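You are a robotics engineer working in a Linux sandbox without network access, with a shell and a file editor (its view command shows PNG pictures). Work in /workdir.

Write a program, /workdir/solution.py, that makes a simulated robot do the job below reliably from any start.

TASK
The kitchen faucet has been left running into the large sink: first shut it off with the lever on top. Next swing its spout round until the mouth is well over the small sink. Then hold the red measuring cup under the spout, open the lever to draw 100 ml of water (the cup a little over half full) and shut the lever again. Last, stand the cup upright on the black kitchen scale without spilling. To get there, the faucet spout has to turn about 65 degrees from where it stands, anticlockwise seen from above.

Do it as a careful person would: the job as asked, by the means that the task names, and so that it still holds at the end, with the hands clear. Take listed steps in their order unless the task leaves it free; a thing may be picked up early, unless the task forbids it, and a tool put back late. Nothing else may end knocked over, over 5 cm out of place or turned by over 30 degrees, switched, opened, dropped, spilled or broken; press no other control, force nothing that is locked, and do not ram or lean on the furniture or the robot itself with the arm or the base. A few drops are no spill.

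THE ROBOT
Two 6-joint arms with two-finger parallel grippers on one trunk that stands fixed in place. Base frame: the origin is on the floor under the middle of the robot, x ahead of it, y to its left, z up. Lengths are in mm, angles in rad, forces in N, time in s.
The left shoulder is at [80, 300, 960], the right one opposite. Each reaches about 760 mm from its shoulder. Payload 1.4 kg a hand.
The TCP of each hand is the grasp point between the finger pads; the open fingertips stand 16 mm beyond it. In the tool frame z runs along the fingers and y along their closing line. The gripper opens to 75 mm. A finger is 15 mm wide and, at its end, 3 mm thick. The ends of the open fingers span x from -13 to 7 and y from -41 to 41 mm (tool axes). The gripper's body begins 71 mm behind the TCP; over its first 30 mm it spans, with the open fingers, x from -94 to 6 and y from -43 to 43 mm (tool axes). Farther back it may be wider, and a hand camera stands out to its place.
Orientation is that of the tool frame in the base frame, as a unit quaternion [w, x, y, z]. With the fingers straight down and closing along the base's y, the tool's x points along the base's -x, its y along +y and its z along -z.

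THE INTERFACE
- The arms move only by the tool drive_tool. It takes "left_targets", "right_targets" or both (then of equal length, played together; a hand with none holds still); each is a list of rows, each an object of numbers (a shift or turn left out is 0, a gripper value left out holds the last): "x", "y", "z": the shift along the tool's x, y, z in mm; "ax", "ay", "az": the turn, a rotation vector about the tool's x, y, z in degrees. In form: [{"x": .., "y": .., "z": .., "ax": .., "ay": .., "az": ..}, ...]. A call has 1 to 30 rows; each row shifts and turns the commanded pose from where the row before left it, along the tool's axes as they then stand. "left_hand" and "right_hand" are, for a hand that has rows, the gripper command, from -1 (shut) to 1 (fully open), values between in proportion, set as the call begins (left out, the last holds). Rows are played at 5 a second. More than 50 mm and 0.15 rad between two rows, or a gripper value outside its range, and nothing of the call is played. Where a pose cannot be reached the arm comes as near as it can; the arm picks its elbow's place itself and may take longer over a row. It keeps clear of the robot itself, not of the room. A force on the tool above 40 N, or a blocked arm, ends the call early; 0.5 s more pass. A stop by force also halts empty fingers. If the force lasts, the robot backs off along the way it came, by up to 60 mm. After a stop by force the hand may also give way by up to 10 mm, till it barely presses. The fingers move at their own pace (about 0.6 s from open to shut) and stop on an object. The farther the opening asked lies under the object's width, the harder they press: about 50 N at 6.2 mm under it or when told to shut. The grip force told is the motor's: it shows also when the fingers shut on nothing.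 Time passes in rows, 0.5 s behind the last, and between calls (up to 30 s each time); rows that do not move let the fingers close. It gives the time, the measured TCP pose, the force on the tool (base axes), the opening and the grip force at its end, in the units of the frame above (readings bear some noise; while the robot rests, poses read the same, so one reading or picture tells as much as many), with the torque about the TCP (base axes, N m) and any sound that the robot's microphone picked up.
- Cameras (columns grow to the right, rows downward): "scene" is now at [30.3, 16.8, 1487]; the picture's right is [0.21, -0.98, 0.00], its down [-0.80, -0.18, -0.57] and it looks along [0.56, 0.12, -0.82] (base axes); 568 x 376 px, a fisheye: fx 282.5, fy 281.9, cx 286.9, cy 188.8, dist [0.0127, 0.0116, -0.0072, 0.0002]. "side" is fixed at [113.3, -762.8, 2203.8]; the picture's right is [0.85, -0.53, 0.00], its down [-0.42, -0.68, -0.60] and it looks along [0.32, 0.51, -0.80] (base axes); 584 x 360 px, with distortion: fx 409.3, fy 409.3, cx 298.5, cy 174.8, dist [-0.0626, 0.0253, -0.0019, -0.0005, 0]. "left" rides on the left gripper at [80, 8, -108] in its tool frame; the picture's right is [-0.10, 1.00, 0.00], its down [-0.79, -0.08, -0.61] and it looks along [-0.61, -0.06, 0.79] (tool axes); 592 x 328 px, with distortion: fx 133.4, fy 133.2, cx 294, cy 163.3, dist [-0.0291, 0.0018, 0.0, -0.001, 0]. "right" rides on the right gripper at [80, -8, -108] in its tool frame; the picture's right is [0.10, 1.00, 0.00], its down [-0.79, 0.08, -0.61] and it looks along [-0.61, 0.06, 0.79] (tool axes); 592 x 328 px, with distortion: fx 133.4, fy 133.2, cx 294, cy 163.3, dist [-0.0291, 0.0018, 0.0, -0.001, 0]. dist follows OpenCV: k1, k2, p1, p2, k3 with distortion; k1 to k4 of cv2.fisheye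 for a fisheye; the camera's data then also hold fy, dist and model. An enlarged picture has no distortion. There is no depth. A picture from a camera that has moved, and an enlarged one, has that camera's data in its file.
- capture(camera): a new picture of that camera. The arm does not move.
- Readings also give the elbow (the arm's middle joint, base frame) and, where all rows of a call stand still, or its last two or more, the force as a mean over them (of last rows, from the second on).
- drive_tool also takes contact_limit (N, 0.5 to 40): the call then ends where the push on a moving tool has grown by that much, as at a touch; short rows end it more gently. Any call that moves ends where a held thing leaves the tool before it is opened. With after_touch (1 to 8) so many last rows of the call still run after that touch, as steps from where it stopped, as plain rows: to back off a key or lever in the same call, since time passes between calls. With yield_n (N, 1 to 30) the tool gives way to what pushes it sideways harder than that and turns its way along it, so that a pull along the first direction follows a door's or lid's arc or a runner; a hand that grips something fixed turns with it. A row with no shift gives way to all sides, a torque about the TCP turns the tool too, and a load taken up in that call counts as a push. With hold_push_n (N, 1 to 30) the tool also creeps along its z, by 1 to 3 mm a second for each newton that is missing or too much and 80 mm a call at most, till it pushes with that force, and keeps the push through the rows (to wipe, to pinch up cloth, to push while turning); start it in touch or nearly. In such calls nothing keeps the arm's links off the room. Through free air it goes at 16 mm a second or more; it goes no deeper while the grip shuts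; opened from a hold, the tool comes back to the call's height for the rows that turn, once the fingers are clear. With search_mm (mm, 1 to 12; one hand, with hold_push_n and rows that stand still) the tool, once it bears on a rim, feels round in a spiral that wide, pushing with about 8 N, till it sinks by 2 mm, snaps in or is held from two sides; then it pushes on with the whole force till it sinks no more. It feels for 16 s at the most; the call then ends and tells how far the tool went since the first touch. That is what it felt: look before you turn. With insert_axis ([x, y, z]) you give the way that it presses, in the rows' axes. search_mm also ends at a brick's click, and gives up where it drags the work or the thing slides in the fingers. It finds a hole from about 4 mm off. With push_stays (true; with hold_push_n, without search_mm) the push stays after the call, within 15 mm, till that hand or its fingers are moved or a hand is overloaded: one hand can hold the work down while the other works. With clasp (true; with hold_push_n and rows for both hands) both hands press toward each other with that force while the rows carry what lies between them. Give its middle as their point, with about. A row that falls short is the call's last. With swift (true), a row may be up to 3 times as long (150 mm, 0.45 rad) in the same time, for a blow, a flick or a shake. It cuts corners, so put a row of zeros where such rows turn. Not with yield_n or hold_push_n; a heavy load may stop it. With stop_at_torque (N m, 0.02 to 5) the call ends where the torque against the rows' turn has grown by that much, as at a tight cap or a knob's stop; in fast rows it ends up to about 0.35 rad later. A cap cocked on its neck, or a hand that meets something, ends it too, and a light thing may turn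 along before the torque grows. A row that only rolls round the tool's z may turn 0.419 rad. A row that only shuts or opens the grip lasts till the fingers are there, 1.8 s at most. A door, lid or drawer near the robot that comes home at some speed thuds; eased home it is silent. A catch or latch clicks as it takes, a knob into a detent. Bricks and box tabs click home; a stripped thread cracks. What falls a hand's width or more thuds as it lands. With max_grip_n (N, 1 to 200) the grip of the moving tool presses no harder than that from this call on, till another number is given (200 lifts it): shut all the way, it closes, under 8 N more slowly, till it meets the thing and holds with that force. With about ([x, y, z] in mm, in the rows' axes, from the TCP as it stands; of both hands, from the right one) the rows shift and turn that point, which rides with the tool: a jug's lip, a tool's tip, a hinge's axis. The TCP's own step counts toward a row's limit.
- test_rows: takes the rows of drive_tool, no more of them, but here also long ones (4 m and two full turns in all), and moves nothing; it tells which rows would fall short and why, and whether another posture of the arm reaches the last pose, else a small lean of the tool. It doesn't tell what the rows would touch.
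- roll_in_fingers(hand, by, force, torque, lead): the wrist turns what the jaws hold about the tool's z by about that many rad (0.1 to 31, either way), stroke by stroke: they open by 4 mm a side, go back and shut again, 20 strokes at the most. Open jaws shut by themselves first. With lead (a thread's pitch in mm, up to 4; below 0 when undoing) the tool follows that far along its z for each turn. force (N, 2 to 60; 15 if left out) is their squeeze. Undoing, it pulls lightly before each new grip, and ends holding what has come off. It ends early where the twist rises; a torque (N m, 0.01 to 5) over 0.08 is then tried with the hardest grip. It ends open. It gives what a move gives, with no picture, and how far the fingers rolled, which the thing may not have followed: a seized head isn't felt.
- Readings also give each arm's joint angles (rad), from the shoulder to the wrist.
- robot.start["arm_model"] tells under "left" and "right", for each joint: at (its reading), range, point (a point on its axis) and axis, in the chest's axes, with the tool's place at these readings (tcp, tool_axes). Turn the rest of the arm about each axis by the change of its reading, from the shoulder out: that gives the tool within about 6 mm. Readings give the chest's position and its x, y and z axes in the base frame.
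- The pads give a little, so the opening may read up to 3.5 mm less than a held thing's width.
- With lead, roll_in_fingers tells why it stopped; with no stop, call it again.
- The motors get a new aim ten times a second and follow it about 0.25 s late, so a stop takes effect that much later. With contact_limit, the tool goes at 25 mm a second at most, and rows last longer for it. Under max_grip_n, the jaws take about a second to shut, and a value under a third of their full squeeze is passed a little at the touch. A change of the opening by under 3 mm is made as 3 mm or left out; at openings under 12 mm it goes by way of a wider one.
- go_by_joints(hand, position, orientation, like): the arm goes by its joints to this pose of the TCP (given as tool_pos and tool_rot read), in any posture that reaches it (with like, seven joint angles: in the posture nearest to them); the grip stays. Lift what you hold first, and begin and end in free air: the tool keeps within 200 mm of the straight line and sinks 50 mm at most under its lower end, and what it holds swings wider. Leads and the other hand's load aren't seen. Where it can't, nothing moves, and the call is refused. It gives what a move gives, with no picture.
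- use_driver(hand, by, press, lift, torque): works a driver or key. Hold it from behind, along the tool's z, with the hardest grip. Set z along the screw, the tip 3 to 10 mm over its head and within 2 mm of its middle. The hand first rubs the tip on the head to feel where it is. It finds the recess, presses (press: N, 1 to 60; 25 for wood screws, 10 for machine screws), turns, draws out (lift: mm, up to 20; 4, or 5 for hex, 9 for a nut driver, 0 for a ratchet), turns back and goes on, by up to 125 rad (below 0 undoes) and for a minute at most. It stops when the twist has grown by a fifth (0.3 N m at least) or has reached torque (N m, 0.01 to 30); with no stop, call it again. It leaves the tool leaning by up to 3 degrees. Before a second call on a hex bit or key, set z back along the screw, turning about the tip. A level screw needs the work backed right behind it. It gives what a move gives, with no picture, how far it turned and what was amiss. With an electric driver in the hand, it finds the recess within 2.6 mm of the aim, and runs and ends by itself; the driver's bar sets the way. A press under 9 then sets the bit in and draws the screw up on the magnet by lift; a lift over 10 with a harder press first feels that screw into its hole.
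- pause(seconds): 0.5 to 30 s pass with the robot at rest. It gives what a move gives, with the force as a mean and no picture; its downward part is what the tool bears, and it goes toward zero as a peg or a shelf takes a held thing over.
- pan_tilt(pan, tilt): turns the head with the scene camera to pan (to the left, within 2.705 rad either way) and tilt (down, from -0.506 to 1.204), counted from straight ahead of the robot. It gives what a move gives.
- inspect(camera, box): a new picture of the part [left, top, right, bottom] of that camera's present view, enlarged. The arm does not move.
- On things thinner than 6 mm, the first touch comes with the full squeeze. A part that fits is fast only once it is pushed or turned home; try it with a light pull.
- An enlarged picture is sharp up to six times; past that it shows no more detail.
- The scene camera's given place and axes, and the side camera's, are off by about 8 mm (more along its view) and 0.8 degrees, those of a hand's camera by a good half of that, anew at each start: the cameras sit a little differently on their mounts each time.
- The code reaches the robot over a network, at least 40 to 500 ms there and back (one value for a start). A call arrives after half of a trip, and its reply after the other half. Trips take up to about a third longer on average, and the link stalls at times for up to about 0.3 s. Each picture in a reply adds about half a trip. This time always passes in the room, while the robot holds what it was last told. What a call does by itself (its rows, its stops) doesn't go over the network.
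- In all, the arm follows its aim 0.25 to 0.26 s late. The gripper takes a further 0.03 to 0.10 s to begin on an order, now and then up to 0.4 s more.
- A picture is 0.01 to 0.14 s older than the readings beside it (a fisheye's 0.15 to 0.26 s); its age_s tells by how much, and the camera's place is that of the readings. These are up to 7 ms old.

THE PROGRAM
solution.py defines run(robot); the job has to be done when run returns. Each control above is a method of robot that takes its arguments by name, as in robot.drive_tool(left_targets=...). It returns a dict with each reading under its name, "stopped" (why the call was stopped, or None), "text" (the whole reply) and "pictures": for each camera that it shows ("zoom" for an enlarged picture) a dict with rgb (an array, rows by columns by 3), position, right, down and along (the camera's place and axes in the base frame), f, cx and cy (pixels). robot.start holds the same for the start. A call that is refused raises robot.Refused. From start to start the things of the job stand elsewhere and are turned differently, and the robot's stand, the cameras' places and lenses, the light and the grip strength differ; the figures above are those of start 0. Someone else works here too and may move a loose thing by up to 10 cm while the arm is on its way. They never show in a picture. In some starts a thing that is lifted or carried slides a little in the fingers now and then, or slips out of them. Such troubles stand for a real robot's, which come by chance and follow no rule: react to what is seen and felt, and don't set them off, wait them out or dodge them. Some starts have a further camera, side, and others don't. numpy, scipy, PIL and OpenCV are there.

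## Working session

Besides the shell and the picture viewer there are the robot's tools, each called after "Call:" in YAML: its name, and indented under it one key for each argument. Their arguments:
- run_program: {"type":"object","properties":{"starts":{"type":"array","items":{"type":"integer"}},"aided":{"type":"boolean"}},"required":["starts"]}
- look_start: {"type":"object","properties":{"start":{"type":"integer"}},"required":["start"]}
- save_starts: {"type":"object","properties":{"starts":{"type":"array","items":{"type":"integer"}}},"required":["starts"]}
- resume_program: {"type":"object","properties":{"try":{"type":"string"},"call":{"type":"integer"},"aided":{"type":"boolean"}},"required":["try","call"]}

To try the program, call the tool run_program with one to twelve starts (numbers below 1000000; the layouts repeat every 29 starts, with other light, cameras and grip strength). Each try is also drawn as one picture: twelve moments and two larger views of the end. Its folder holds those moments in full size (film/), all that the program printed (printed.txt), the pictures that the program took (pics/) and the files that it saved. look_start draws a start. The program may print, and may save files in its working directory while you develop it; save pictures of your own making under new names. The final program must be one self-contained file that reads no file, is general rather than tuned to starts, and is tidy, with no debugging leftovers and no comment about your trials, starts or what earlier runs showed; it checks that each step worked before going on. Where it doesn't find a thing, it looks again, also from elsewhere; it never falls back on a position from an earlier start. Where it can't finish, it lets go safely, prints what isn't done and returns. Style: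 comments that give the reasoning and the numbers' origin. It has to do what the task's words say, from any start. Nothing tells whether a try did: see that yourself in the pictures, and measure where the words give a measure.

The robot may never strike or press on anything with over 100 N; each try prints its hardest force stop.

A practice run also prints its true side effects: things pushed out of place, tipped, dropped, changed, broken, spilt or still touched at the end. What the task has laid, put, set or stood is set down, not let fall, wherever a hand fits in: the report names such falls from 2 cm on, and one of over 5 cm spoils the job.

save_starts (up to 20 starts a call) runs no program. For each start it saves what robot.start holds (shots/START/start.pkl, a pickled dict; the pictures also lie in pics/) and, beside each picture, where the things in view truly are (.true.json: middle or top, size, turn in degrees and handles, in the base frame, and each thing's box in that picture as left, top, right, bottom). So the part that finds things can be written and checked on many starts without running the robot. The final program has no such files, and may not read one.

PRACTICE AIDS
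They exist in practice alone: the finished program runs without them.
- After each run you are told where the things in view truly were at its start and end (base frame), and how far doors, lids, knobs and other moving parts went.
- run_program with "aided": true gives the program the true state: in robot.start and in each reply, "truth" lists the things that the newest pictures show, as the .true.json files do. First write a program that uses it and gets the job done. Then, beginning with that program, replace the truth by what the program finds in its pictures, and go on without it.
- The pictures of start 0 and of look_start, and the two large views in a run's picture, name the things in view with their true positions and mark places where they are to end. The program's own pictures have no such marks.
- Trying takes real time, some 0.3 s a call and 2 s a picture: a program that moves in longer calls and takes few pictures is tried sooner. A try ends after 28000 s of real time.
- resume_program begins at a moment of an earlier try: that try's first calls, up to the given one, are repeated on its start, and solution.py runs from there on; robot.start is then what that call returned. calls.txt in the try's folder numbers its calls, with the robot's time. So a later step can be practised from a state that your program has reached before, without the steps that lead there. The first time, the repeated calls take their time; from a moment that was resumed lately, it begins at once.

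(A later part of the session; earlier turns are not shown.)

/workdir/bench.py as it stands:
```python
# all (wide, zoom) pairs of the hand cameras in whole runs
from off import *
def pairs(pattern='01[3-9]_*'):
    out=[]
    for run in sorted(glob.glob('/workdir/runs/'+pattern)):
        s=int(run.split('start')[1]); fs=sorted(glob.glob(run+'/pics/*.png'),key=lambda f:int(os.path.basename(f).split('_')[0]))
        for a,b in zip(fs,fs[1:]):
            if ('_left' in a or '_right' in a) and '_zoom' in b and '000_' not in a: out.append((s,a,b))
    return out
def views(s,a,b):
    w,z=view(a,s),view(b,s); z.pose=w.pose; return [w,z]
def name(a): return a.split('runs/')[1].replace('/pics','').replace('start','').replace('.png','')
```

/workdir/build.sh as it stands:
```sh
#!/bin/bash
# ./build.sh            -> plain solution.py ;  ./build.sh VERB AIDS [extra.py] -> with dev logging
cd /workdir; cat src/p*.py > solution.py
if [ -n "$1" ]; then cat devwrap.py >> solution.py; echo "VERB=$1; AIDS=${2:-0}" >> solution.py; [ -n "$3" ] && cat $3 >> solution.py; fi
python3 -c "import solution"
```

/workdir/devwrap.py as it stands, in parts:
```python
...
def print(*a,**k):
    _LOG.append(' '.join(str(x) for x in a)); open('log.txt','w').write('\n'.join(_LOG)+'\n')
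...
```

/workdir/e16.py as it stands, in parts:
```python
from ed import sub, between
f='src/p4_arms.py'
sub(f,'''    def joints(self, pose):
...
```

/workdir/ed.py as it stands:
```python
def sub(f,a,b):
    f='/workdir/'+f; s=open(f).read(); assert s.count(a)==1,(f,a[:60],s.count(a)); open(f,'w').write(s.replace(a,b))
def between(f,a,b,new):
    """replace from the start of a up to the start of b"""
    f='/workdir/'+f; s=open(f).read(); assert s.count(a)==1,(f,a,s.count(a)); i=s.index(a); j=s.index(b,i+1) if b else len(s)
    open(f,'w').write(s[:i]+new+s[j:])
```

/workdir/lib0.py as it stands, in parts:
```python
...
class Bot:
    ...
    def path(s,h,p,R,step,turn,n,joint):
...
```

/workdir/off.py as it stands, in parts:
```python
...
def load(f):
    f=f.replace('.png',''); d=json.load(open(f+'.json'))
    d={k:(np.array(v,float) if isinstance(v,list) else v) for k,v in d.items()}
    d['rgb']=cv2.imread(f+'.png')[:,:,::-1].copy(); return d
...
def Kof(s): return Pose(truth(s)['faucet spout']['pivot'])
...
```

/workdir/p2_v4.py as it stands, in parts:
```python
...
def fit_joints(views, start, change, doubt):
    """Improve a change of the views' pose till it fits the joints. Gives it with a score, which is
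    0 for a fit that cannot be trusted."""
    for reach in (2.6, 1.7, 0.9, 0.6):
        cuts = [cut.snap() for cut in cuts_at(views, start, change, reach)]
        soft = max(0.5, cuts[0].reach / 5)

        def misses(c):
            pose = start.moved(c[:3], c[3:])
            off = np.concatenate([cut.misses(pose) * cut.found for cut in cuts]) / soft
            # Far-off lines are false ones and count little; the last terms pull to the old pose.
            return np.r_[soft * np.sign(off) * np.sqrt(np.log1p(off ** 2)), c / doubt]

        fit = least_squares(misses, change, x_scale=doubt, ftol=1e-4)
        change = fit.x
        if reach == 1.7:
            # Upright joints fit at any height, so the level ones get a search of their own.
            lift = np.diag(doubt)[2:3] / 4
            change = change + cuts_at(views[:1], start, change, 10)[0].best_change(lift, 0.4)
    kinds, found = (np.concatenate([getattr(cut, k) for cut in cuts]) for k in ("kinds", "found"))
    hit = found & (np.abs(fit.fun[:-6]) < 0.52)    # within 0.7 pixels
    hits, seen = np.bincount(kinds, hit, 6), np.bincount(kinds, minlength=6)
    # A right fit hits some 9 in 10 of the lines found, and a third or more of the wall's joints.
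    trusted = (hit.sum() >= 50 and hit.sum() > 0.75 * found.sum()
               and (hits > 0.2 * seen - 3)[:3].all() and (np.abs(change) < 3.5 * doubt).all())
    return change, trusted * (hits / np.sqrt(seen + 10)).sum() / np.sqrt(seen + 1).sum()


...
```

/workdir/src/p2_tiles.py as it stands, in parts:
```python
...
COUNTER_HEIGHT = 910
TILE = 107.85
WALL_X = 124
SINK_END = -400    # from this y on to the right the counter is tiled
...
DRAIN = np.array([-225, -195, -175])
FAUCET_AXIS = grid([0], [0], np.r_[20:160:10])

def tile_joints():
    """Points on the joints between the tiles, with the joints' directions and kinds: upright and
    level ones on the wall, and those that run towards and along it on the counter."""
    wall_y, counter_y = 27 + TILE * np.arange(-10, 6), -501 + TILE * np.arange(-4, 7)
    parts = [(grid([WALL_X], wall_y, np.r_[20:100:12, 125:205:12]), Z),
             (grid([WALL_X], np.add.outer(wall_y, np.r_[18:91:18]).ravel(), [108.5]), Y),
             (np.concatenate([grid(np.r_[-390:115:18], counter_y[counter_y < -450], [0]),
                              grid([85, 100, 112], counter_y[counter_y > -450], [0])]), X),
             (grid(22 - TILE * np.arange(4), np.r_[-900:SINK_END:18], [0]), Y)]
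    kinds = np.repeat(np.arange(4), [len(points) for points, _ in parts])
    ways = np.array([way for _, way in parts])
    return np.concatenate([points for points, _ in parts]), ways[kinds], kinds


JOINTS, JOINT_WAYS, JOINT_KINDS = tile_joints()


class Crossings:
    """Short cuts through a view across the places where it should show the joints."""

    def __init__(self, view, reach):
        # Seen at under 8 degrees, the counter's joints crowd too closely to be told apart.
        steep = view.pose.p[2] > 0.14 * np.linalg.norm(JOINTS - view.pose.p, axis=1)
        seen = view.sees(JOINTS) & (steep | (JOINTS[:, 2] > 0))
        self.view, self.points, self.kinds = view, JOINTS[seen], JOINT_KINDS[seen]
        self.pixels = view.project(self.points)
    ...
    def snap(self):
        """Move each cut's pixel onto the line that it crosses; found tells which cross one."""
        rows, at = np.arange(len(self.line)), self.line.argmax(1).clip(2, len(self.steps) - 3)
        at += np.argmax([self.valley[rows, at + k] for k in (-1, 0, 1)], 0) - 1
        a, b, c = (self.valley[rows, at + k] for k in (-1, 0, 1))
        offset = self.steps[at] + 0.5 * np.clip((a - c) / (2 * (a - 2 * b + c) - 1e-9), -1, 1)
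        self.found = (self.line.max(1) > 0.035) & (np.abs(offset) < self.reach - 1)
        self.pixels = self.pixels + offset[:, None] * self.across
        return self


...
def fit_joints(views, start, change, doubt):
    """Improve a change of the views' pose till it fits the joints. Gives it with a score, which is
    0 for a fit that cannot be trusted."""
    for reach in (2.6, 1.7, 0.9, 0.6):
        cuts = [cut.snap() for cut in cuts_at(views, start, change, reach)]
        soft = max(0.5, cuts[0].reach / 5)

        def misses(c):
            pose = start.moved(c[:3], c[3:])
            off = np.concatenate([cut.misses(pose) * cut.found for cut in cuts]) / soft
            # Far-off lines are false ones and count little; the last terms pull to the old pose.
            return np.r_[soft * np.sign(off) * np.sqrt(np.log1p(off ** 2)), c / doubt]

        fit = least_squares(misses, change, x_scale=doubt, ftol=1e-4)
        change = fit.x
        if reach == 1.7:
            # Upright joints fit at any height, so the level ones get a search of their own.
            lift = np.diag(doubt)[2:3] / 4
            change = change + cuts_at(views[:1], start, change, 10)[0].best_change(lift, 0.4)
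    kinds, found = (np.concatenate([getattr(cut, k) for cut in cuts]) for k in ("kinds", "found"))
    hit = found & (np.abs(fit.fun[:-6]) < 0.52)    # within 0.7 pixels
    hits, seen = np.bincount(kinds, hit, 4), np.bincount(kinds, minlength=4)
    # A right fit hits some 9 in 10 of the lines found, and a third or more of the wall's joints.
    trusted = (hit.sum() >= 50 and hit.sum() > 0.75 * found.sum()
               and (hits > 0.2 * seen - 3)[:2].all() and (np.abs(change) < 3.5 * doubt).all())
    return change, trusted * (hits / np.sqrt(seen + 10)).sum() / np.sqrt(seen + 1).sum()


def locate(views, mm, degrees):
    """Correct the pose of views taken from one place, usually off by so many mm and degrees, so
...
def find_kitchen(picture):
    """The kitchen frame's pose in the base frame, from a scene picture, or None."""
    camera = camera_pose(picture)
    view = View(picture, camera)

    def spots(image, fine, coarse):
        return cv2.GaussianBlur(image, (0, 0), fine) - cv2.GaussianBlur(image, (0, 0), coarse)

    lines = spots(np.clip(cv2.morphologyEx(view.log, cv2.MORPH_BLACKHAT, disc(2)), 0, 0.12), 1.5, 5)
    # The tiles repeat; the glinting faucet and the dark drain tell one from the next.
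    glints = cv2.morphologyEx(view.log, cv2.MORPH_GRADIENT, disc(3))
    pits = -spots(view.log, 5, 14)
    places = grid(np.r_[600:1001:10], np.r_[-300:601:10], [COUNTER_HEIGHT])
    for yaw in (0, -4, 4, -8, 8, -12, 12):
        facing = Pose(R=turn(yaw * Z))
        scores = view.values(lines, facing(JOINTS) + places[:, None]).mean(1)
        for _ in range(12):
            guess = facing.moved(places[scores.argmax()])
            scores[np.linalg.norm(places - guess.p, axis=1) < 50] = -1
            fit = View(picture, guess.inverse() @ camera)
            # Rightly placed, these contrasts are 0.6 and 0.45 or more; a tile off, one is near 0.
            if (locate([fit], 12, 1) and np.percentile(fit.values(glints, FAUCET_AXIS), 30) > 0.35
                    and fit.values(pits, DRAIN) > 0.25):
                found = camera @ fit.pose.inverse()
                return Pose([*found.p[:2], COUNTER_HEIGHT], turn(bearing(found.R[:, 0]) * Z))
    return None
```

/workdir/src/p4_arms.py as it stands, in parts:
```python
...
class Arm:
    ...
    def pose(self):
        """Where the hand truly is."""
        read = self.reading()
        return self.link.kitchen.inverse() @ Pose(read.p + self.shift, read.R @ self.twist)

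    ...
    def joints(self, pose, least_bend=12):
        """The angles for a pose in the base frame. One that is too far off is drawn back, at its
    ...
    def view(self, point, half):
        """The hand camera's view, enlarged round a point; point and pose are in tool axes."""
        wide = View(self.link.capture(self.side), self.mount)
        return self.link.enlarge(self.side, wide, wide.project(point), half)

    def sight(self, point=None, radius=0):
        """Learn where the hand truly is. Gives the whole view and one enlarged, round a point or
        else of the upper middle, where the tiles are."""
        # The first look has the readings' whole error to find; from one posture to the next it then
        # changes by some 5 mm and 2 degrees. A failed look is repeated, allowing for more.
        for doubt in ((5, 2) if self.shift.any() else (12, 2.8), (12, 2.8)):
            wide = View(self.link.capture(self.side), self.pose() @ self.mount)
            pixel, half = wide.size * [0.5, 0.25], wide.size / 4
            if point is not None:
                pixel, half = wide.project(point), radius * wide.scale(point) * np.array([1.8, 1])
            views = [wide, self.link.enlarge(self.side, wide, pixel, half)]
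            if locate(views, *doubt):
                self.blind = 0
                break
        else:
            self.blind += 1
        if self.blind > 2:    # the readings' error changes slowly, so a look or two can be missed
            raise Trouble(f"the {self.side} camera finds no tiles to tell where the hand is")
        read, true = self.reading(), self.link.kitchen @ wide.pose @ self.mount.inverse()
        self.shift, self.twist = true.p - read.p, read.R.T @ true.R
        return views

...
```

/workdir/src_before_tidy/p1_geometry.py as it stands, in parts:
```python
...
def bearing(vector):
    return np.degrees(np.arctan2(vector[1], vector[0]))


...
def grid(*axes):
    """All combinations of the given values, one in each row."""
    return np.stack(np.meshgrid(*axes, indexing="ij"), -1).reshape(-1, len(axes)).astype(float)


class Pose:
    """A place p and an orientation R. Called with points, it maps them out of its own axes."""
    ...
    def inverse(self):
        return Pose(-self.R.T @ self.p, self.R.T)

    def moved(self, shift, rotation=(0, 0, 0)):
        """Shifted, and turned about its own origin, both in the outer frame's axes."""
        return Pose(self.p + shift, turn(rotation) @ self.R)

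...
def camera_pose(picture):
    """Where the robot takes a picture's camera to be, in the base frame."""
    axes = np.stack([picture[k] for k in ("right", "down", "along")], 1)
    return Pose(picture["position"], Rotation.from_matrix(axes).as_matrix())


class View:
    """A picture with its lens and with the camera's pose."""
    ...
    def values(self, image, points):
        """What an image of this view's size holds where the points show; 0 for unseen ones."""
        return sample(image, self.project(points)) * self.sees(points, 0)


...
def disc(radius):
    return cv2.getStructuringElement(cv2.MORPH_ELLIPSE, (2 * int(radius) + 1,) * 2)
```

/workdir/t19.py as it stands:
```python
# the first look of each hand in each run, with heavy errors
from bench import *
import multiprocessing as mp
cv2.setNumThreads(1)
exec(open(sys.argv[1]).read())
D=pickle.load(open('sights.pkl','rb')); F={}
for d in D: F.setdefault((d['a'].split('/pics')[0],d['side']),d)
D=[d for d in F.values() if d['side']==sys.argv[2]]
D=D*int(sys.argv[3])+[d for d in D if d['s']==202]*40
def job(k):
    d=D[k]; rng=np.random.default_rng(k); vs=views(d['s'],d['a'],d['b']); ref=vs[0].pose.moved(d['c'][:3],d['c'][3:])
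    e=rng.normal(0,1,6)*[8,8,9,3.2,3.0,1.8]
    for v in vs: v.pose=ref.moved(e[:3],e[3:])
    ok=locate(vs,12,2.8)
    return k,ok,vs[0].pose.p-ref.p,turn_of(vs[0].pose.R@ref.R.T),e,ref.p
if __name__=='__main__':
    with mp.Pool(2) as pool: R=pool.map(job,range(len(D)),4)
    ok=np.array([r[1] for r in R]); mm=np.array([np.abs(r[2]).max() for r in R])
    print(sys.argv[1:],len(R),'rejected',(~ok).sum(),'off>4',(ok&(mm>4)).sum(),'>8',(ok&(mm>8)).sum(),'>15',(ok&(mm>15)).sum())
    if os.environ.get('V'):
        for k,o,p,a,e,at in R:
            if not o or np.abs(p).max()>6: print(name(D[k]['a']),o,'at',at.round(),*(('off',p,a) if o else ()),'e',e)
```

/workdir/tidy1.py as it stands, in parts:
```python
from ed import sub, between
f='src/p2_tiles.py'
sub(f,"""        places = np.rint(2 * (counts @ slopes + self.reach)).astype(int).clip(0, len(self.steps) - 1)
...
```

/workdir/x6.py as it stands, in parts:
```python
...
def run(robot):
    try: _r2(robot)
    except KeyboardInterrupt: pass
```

```bash
cd /workdir && sed -i 's/    ok=locate(vs,12,2.8)$/    ok=locate(vs,12,2.8) or locate(vs,15,4)/' t19.py && V=1 python3 t19.py p2_v4.py R 7; V=1 python3 t19.py p2_v4.py L 7; sed 's/    ok=locate(vs,12,2.8) or locate/    ok=locate/' t19.py > t20.py; V=1 python3 t20.py p2_v4.py R 4;  V=1 python3 t20.py p2_v4.py L 4
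```

```text
['p2_v4.py', 'R', '7'] 320 rejected 0 off>4 0 >8 0 >15 0
['p2_v4.py', 'L', '7'] 320 rejected 0 off>4 0 >8 0 >15 0
['p2_v4.py', 'R', '4'] 200 rejected 0 off>4 0 >8 0 >15 0
['p2_v4.py', 'L', '4'] 200 rejected 0 off>4 0 >8 0 >15 0
```

```bash
cd /workdir && cat > e17.py <<'E'
from ed import *
f='src/p2_tiles.py'
between(f,'def tile_joints():','class Crossings:','''def tile_joints():
    """Points on the joints between the tiles, with the joints' directions and kinds: the wall's two
    rows of upright ones and its level one, and on the counter those towards and along the wall."""
    wall_y, counter_y = 27 + TILE * np.arange(-10, 6), -501 + TILE * np.arange(-4, 7)
    between = np.add.outer(wall_y, np.r_[18:91:18]).ravel()
    parts = [(grid([WALL_X], wall_y, np.r_[20:100:12]), Z),
             (grid([WALL_X], wall_y, np.r_[125:205:12]), Z),
             (grid([WALL_X], between, [108.5]), Y),
             (np.concatenate([grid(np.r_[-390:115:18], counter_y[counter_y < -450], [0]),
                              grid([85, 100, 112], counter_y[counter_y > -450], [0])]), X),
             (grid(22 - TILE * np.arange(4), np.r_[-900:SINK_END:18], [0]), Y),
             (grid([WALL_X], between, [1.5, 220]), Y)]
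    kinds = np.repeat(np.arange(len(parts)), [len(points) for points, _ in parts])
    ways = np.array([way for _, way in parts])
    return np.concatenate([points for points, _ in parts]), ways[kinds], kinds


JOINTS, JOINT_WAYS, JOINT_KINDS = tile_joints()
# The last kind is the wall's foot and the shadow under the sill, which look like its level joint.
# Knowing them keeps the search from slipping by a row; they are too blurred to be fitted.
BORDER = 5


''')
sub(f,'''        self.found = (self.line.max(1) > 0.035) & (np.abs(offset) < self.reach - 1)
''','''        self.found = ((self.line.max(1) > 0.035) & (np.abs(offset) < self.reach - 1)
                      & (self.kinds != BORDER))
''')
sub(f,"np.bincount(kinds, hit, 4), np.bincount(kinds, minlength=4)","np.bincount(kinds, hit, 6), np.bincount(kinds, minlength=6)")
sub(f,"- 3)[:2].all()","- 3)[:3].all()")
sub(f,"    # A right fit hits some 9 in 10 of the lines found, and a third or more of the wall's joints.\n","    # A right fit hits some 9 in 10 of the lines found, and a third or more of each kind on the wall.\n".replace("a third or more of each kind on the wall","a third of each kind on the wall"))
sub('src/p4_arms.py',"for doubt in ((5, 2) if self.shift.any() else (12, 2.8), (12, 2.8)):","for doubt in ((5, 2), (12, 2.8)) if self.shift.any() else ((12, 2.8), (15, 4)):")
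E
python3 e17.py && awk 'length>100' src/*.py; cat > t21.py <<'E'
# kitchen search and head locate on real first pictures
from bench import *
import multiprocessing as mp
cv2.setNumThreads(1)
if len(sys.argv)>1: exec(open(sys.argv[1]).read())
def job(run):
    s=int(run.split('start')[1]); fs=sorted(glob.glob(run+'/pics/*.png'),key=lambda f:int(os.path.basename(f).split('_')[0]))
    sc=[k for k,f in enumerate(fs) if '_scene' in f and '000_' not in f]
    t=time.process_time(); K=find_kitchen(load(fs[sc[0]])); t=time.process_time()-t
    e=None if K is None else np.r_[(K.p-Kof(s).p)[:2],bearing(K.R[:,0])]
    res=[]; err=Pose()
    for k in sc[1:9]:
        if '_zoom' not in fs[k+1] or K is None: continue
        rep=K.inverse()@camera_pose(load(fs[k])); vs=[View(load(f),rep@err) for f in fs[k:k+2]]
        p0=vs[0].pose; ok=locate(vs,8,1)
        if ok: err=rep.inverse()@vs[0].pose
        res.append((ok,vs[0].pose.p))
    return s,e,t,res
if __name__=='__main__':
    runs=[r for p in ('023','025','026','034') for r in sorted(glob.glob('runs/'+p+'*'))]
    with mp.Pool(2) as pool: R=pool.map(job,runs,1)
    print('none',[r[0] for r in R if r[1] is None],'max err',np.abs([r[1] for r in R if r[1] is not None]).max(0),'t',np.percentile([r[2] for r in R],[50,100]))
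    print('head looks',sum(len(r[3]) for r in R),'rejected',[(r[0],k) for r in R for k,x in enumerate(r[3]) if not x[0]])
    pickle.dump(R,open('t21_%d.pkl'%len(sys.argv),'wb'))
E
python3 t21.py p2_v0.py; python3 t21.py; python3 - <<'E'
import pickle,numpy as np
a,b=(pickle.load(open('/workdir/t21_%d.pkl'%k,'rb')) for k in (1,2))
print(np.percentile([np.abs(x[1]-y[1]).max() for r,q in zip(a,b) for x,y in zip(r[3],q[3])],[50,90,99,100]))
E
```

```text
none [] max err [20.4 27.8  1.1] t [1.5 3.3]
head looks 320 rejected []
none [207] max err [20.4 27.8  1.1] t [ 1.9 42.4]
head looks 312 rejected []
[0.02567526 0.13128884 0.27432468 0.33793764]
```

```bash
cd /workdir && cat > t22.py <<'E'
from bench import *
src=open('src/p2_tiles.py').read().replace("    return change, trusted *","    LAST.append((hits,seen,hit.sum(),found.sum(),trusted))\n    return change, trusted *")
LAST=[]; exec(src)
out=[]
for run in [r for p in ('023','025','026','034') for r in sorted(glob.glob('runs/'+p+'*'))]:
    s=int(run.split('start')[1]); f=sorted(glob.glob(run+'/pics/*scene.png'))[1]
    v=view(f,s); LAST.clear(); locate([v],12,1); h,n,a,b,t=max(LAST,key=lambda x:x[2])
    out.append((s,np.round(h/np.maximum(n,1),2).tolist(),n.tolist(),int(a),int(b),bool(t)))
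for o in sorted(out,key=lambda o:min(o[1][:3]))[:8]: print(*o)
D=pickle.load(open('sights.pkl','rb')); out=[]
for d in D:
    vs=views(d['s'],d['a'],d['b']); LAST.clear(); fit_joints(vs,vs[0].pose.moved(d['c'][:3],d['c'][3:]),np.zeros(6),np.repeat([5,2.],3)); h,n,a,b,t=LAST[0]
    out.append((name(d['a']),np.round(h/np.maximum(n,1),2).tolist(),n.tolist(),int(a),int(b),bool(t)))
for o in sorted(out,key=lambda o:min(o[1][:3]))[:6]: print(*o)
f='runs/034_start202/pics/081_right.png'; vs=views(202,f,f.replace('081_right','082_zoom')); LAST.clear()
print(fit_joints(vs,vs[0].pose,np.r_[0,0,0,0,6,0.],np.repeat([12,2.8],3)),LAST)
E
python3 t22.py
```

```text
209 [0.92, 1.0, 0.71, 0.69, 0.77, 0.0] [112, 112, 80, 163, 112, 160] 470 499 True
72 [0.94, 1.0, 0.84, 0.67, 0.7, 0.0] [112, 112, 80, 163, 112, 160] 472 502 True
81 [0.96, 1.0, 0.84, 0.72, 0.54, 0.0] [112, 112, 80, 163, 112, 160] 465 482 True
211 [0.94, 1.0, 0.84, 0.69, 0.55, 0.0] [112, 112, 80, 163, 112, 160] 458 489 True
31 [0.95, 1.0, 0.85, 0.67, 0.51, 0.0] [112, 112, 80, 163, 112, 160] 453 485 True
74 [0.92, 1.0, 0.85, 0.75, 0.55, 0.0] [112, 112, 80, 163, 112, 160] 467 482 True
83 [0.94, 1.0, 0.85, 0.71, 0.69, 0.0] [112, 112, 80, 163, 112, 160] 477 497 True
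210 [0.96, 1.0, 0.85, 0.69, 0.54, 0.0] [112, 112, 80, 163, 112, 160] 459 475 True
026_111/071_left [0.58, 0.32, 0.66, 0.19, 0.61, 0.0] [168, 168, 115, 190, 160, 202] 361 447 True
023_44/107_right [0.41, 0.36, 0.51, 0.09, 1.0, 0.0] [133, 137, 103, 33, 2, 182] 163 169 True
034_205/188_right [0.61, 0.36, 0.51, 0.24, 0.12, 0.0] [137, 112, 80, 152, 164, 205] 220 249 True
034_209/116_right [0.45, 0.37, 0.65, 0.0, 0.4, 0.0] [140, 138, 106, 37, 5, 172] 185 186 True
023_44/088_right [0.46, 0.39, 0.53, 0.45, 0.0, 0.0] [210, 165, 154, 38, 33, 233] 260 291 True
026_107/056_left [0.39, 0.59, 0.62, 0.04, 0.24, 0.0] [138, 167, 112, 45, 17, 190] 229 252 True
(array([-13. ,  -0.6, -17.9,  -0.5,   3.9,   0. ]), np.float64(0.0)) [(array([172.,   4., 126.,  11.,  42.,   0.]), array([210, 174, 150, 209, 182, 239]), np.int64(355), np.int64(430), np.False_)]
```

```bash
cd /workdir && cat > t23.py <<'E'
from bench import *
def spots(image, fine, coarse): return cv2.GaussianBlur(image, (0, 0), fine) - cv2.GaussianBlur(image, (0, 0), coarse)
places = grid(np.r_[600:1001:10], np.r_[-300:601:10], [COUNTER_HEIGHT])
ranks=[]
for run in [r for p in ('023','025','026','034') for r in sorted(glob.glob('runs/'+p+'*'))]:
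    s=int(run.split('start')[1]); f=sorted(glob.glob(run+'/pics/*scene.png'))[1]
    pic=load(f); camera=camera_pose(pic); v=View(pic,camera)
    lines = spots(np.clip(cv2.morphologyEx(v.log, cv2.MORPH_BLACKHAT, disc(2)), 0, 0.12), 1.5, 5)
    glints = cv2.morphologyEx(v.log, cv2.MORPH_GRADIENT, disc(3)); pits = -spots(v.log, 5, 14)
    row=[s]
    for J in (JOINTS,JOINTS[JOINT_KINDS!=BORDER]):
        scores = v.values(lines, J + places[:, None]).mean(1)
        for k in range(30):
            g=places[scores.argmax()]; scores[np.linalg.norm(places-g,axis=1)<50]=-1
            if np.linalg.norm(g-Kof(s).p)<55: break
        fit=View(pic,Pose(g).inverse()@camera); ok=locate([fit],12,1)
        row+=[k,(g-Kof(s).p)[:2].round().tolist(),ok,round(float(np.percentile(fit.values(glints, FAUCET_AXIS), 30)),2),round(float(fit.values(pits, DRAIN)),2)]
    ranks.append(row)
    if s==207 or row[1]>3 or row[6]>3 or not row[3] or not row[8]: print(*row)
print(np.bincount([r[1] for r in ranks]),np.bincount([r[6] for r in ranks]),min(r[9] for r in ranks),min(r[10] for r in ranks))
E
python3 t23.py
```

```text
31 3 [-15.0, 20.0] True 1.26 0.57 4 [-5.0, 20.0] True 1.28 0.57
62 5 [-5.0, 10.0] True 1.2 0.58 5 [-5.0, 10.0] True 1.2 0.58
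70 6 [5.0, -10.0] True 0.91 0.66 7 [5.0, 0.0] True 0.91 0.66
86 5 [-35.0, -10.0] True 0.85 0.42 5 [-25.0, -20.0] True 0.85 0.42
93 5 [-15.0, 0.0] True 0.69 0.59 5 [-15.0, 0.0] True 0.69 0.59
204 5 [-5.0, 10.0] True 0.84 0.59 5 [5.0, 10.0] True 0.84 0.59
205 4 [5.0, -20.0] True 0.64 0.63 5 [5.0, -20.0] True 0.64 0.63
207 1 [45.0, -20.0] False 0.61 0.38 1 [5.0, -10.0] True 0.84 0.54
211 4 [-15.0, 0.0] True 0.81 0.61 5 [-5.0, 0.0] True 0.81 0.61
[12 11  8  2  2  4  1] [14  9  7  2  1  6  0  1] 0.6 0.41
```

```bash
cd /workdir && python3 - <<'E'
from ed import *
sub('src/p2_tiles.py',"        scores = view.values(lines, facing(JOINTS) + places[:, None]).mean(1)\n","        scores = view.values(lines, facing(JOINTS[JOINT_KINDS != BORDER]) + places[:, None]).mean(1)\n")
E
awk 'length>100' src/*.py; python3 t21.py; python3 t18.py src/p2_tiles.py track 1 3; ./build.sh; md5sum solution.py; cp solution.py final_v2.py
```

```text
none [] max err [20.4 27.8  1.1] t [1.6 4.1]
head looks 320 rejected []
['src/p2_tiles.py', 'track', '1', '3'] 499 rejected 0 off>4 5 >8 0 >15 0 t 0.31 med [ 0. -0. -0.]
da7d040fd8f335c90714d85d202b5bbb  solution.py
```

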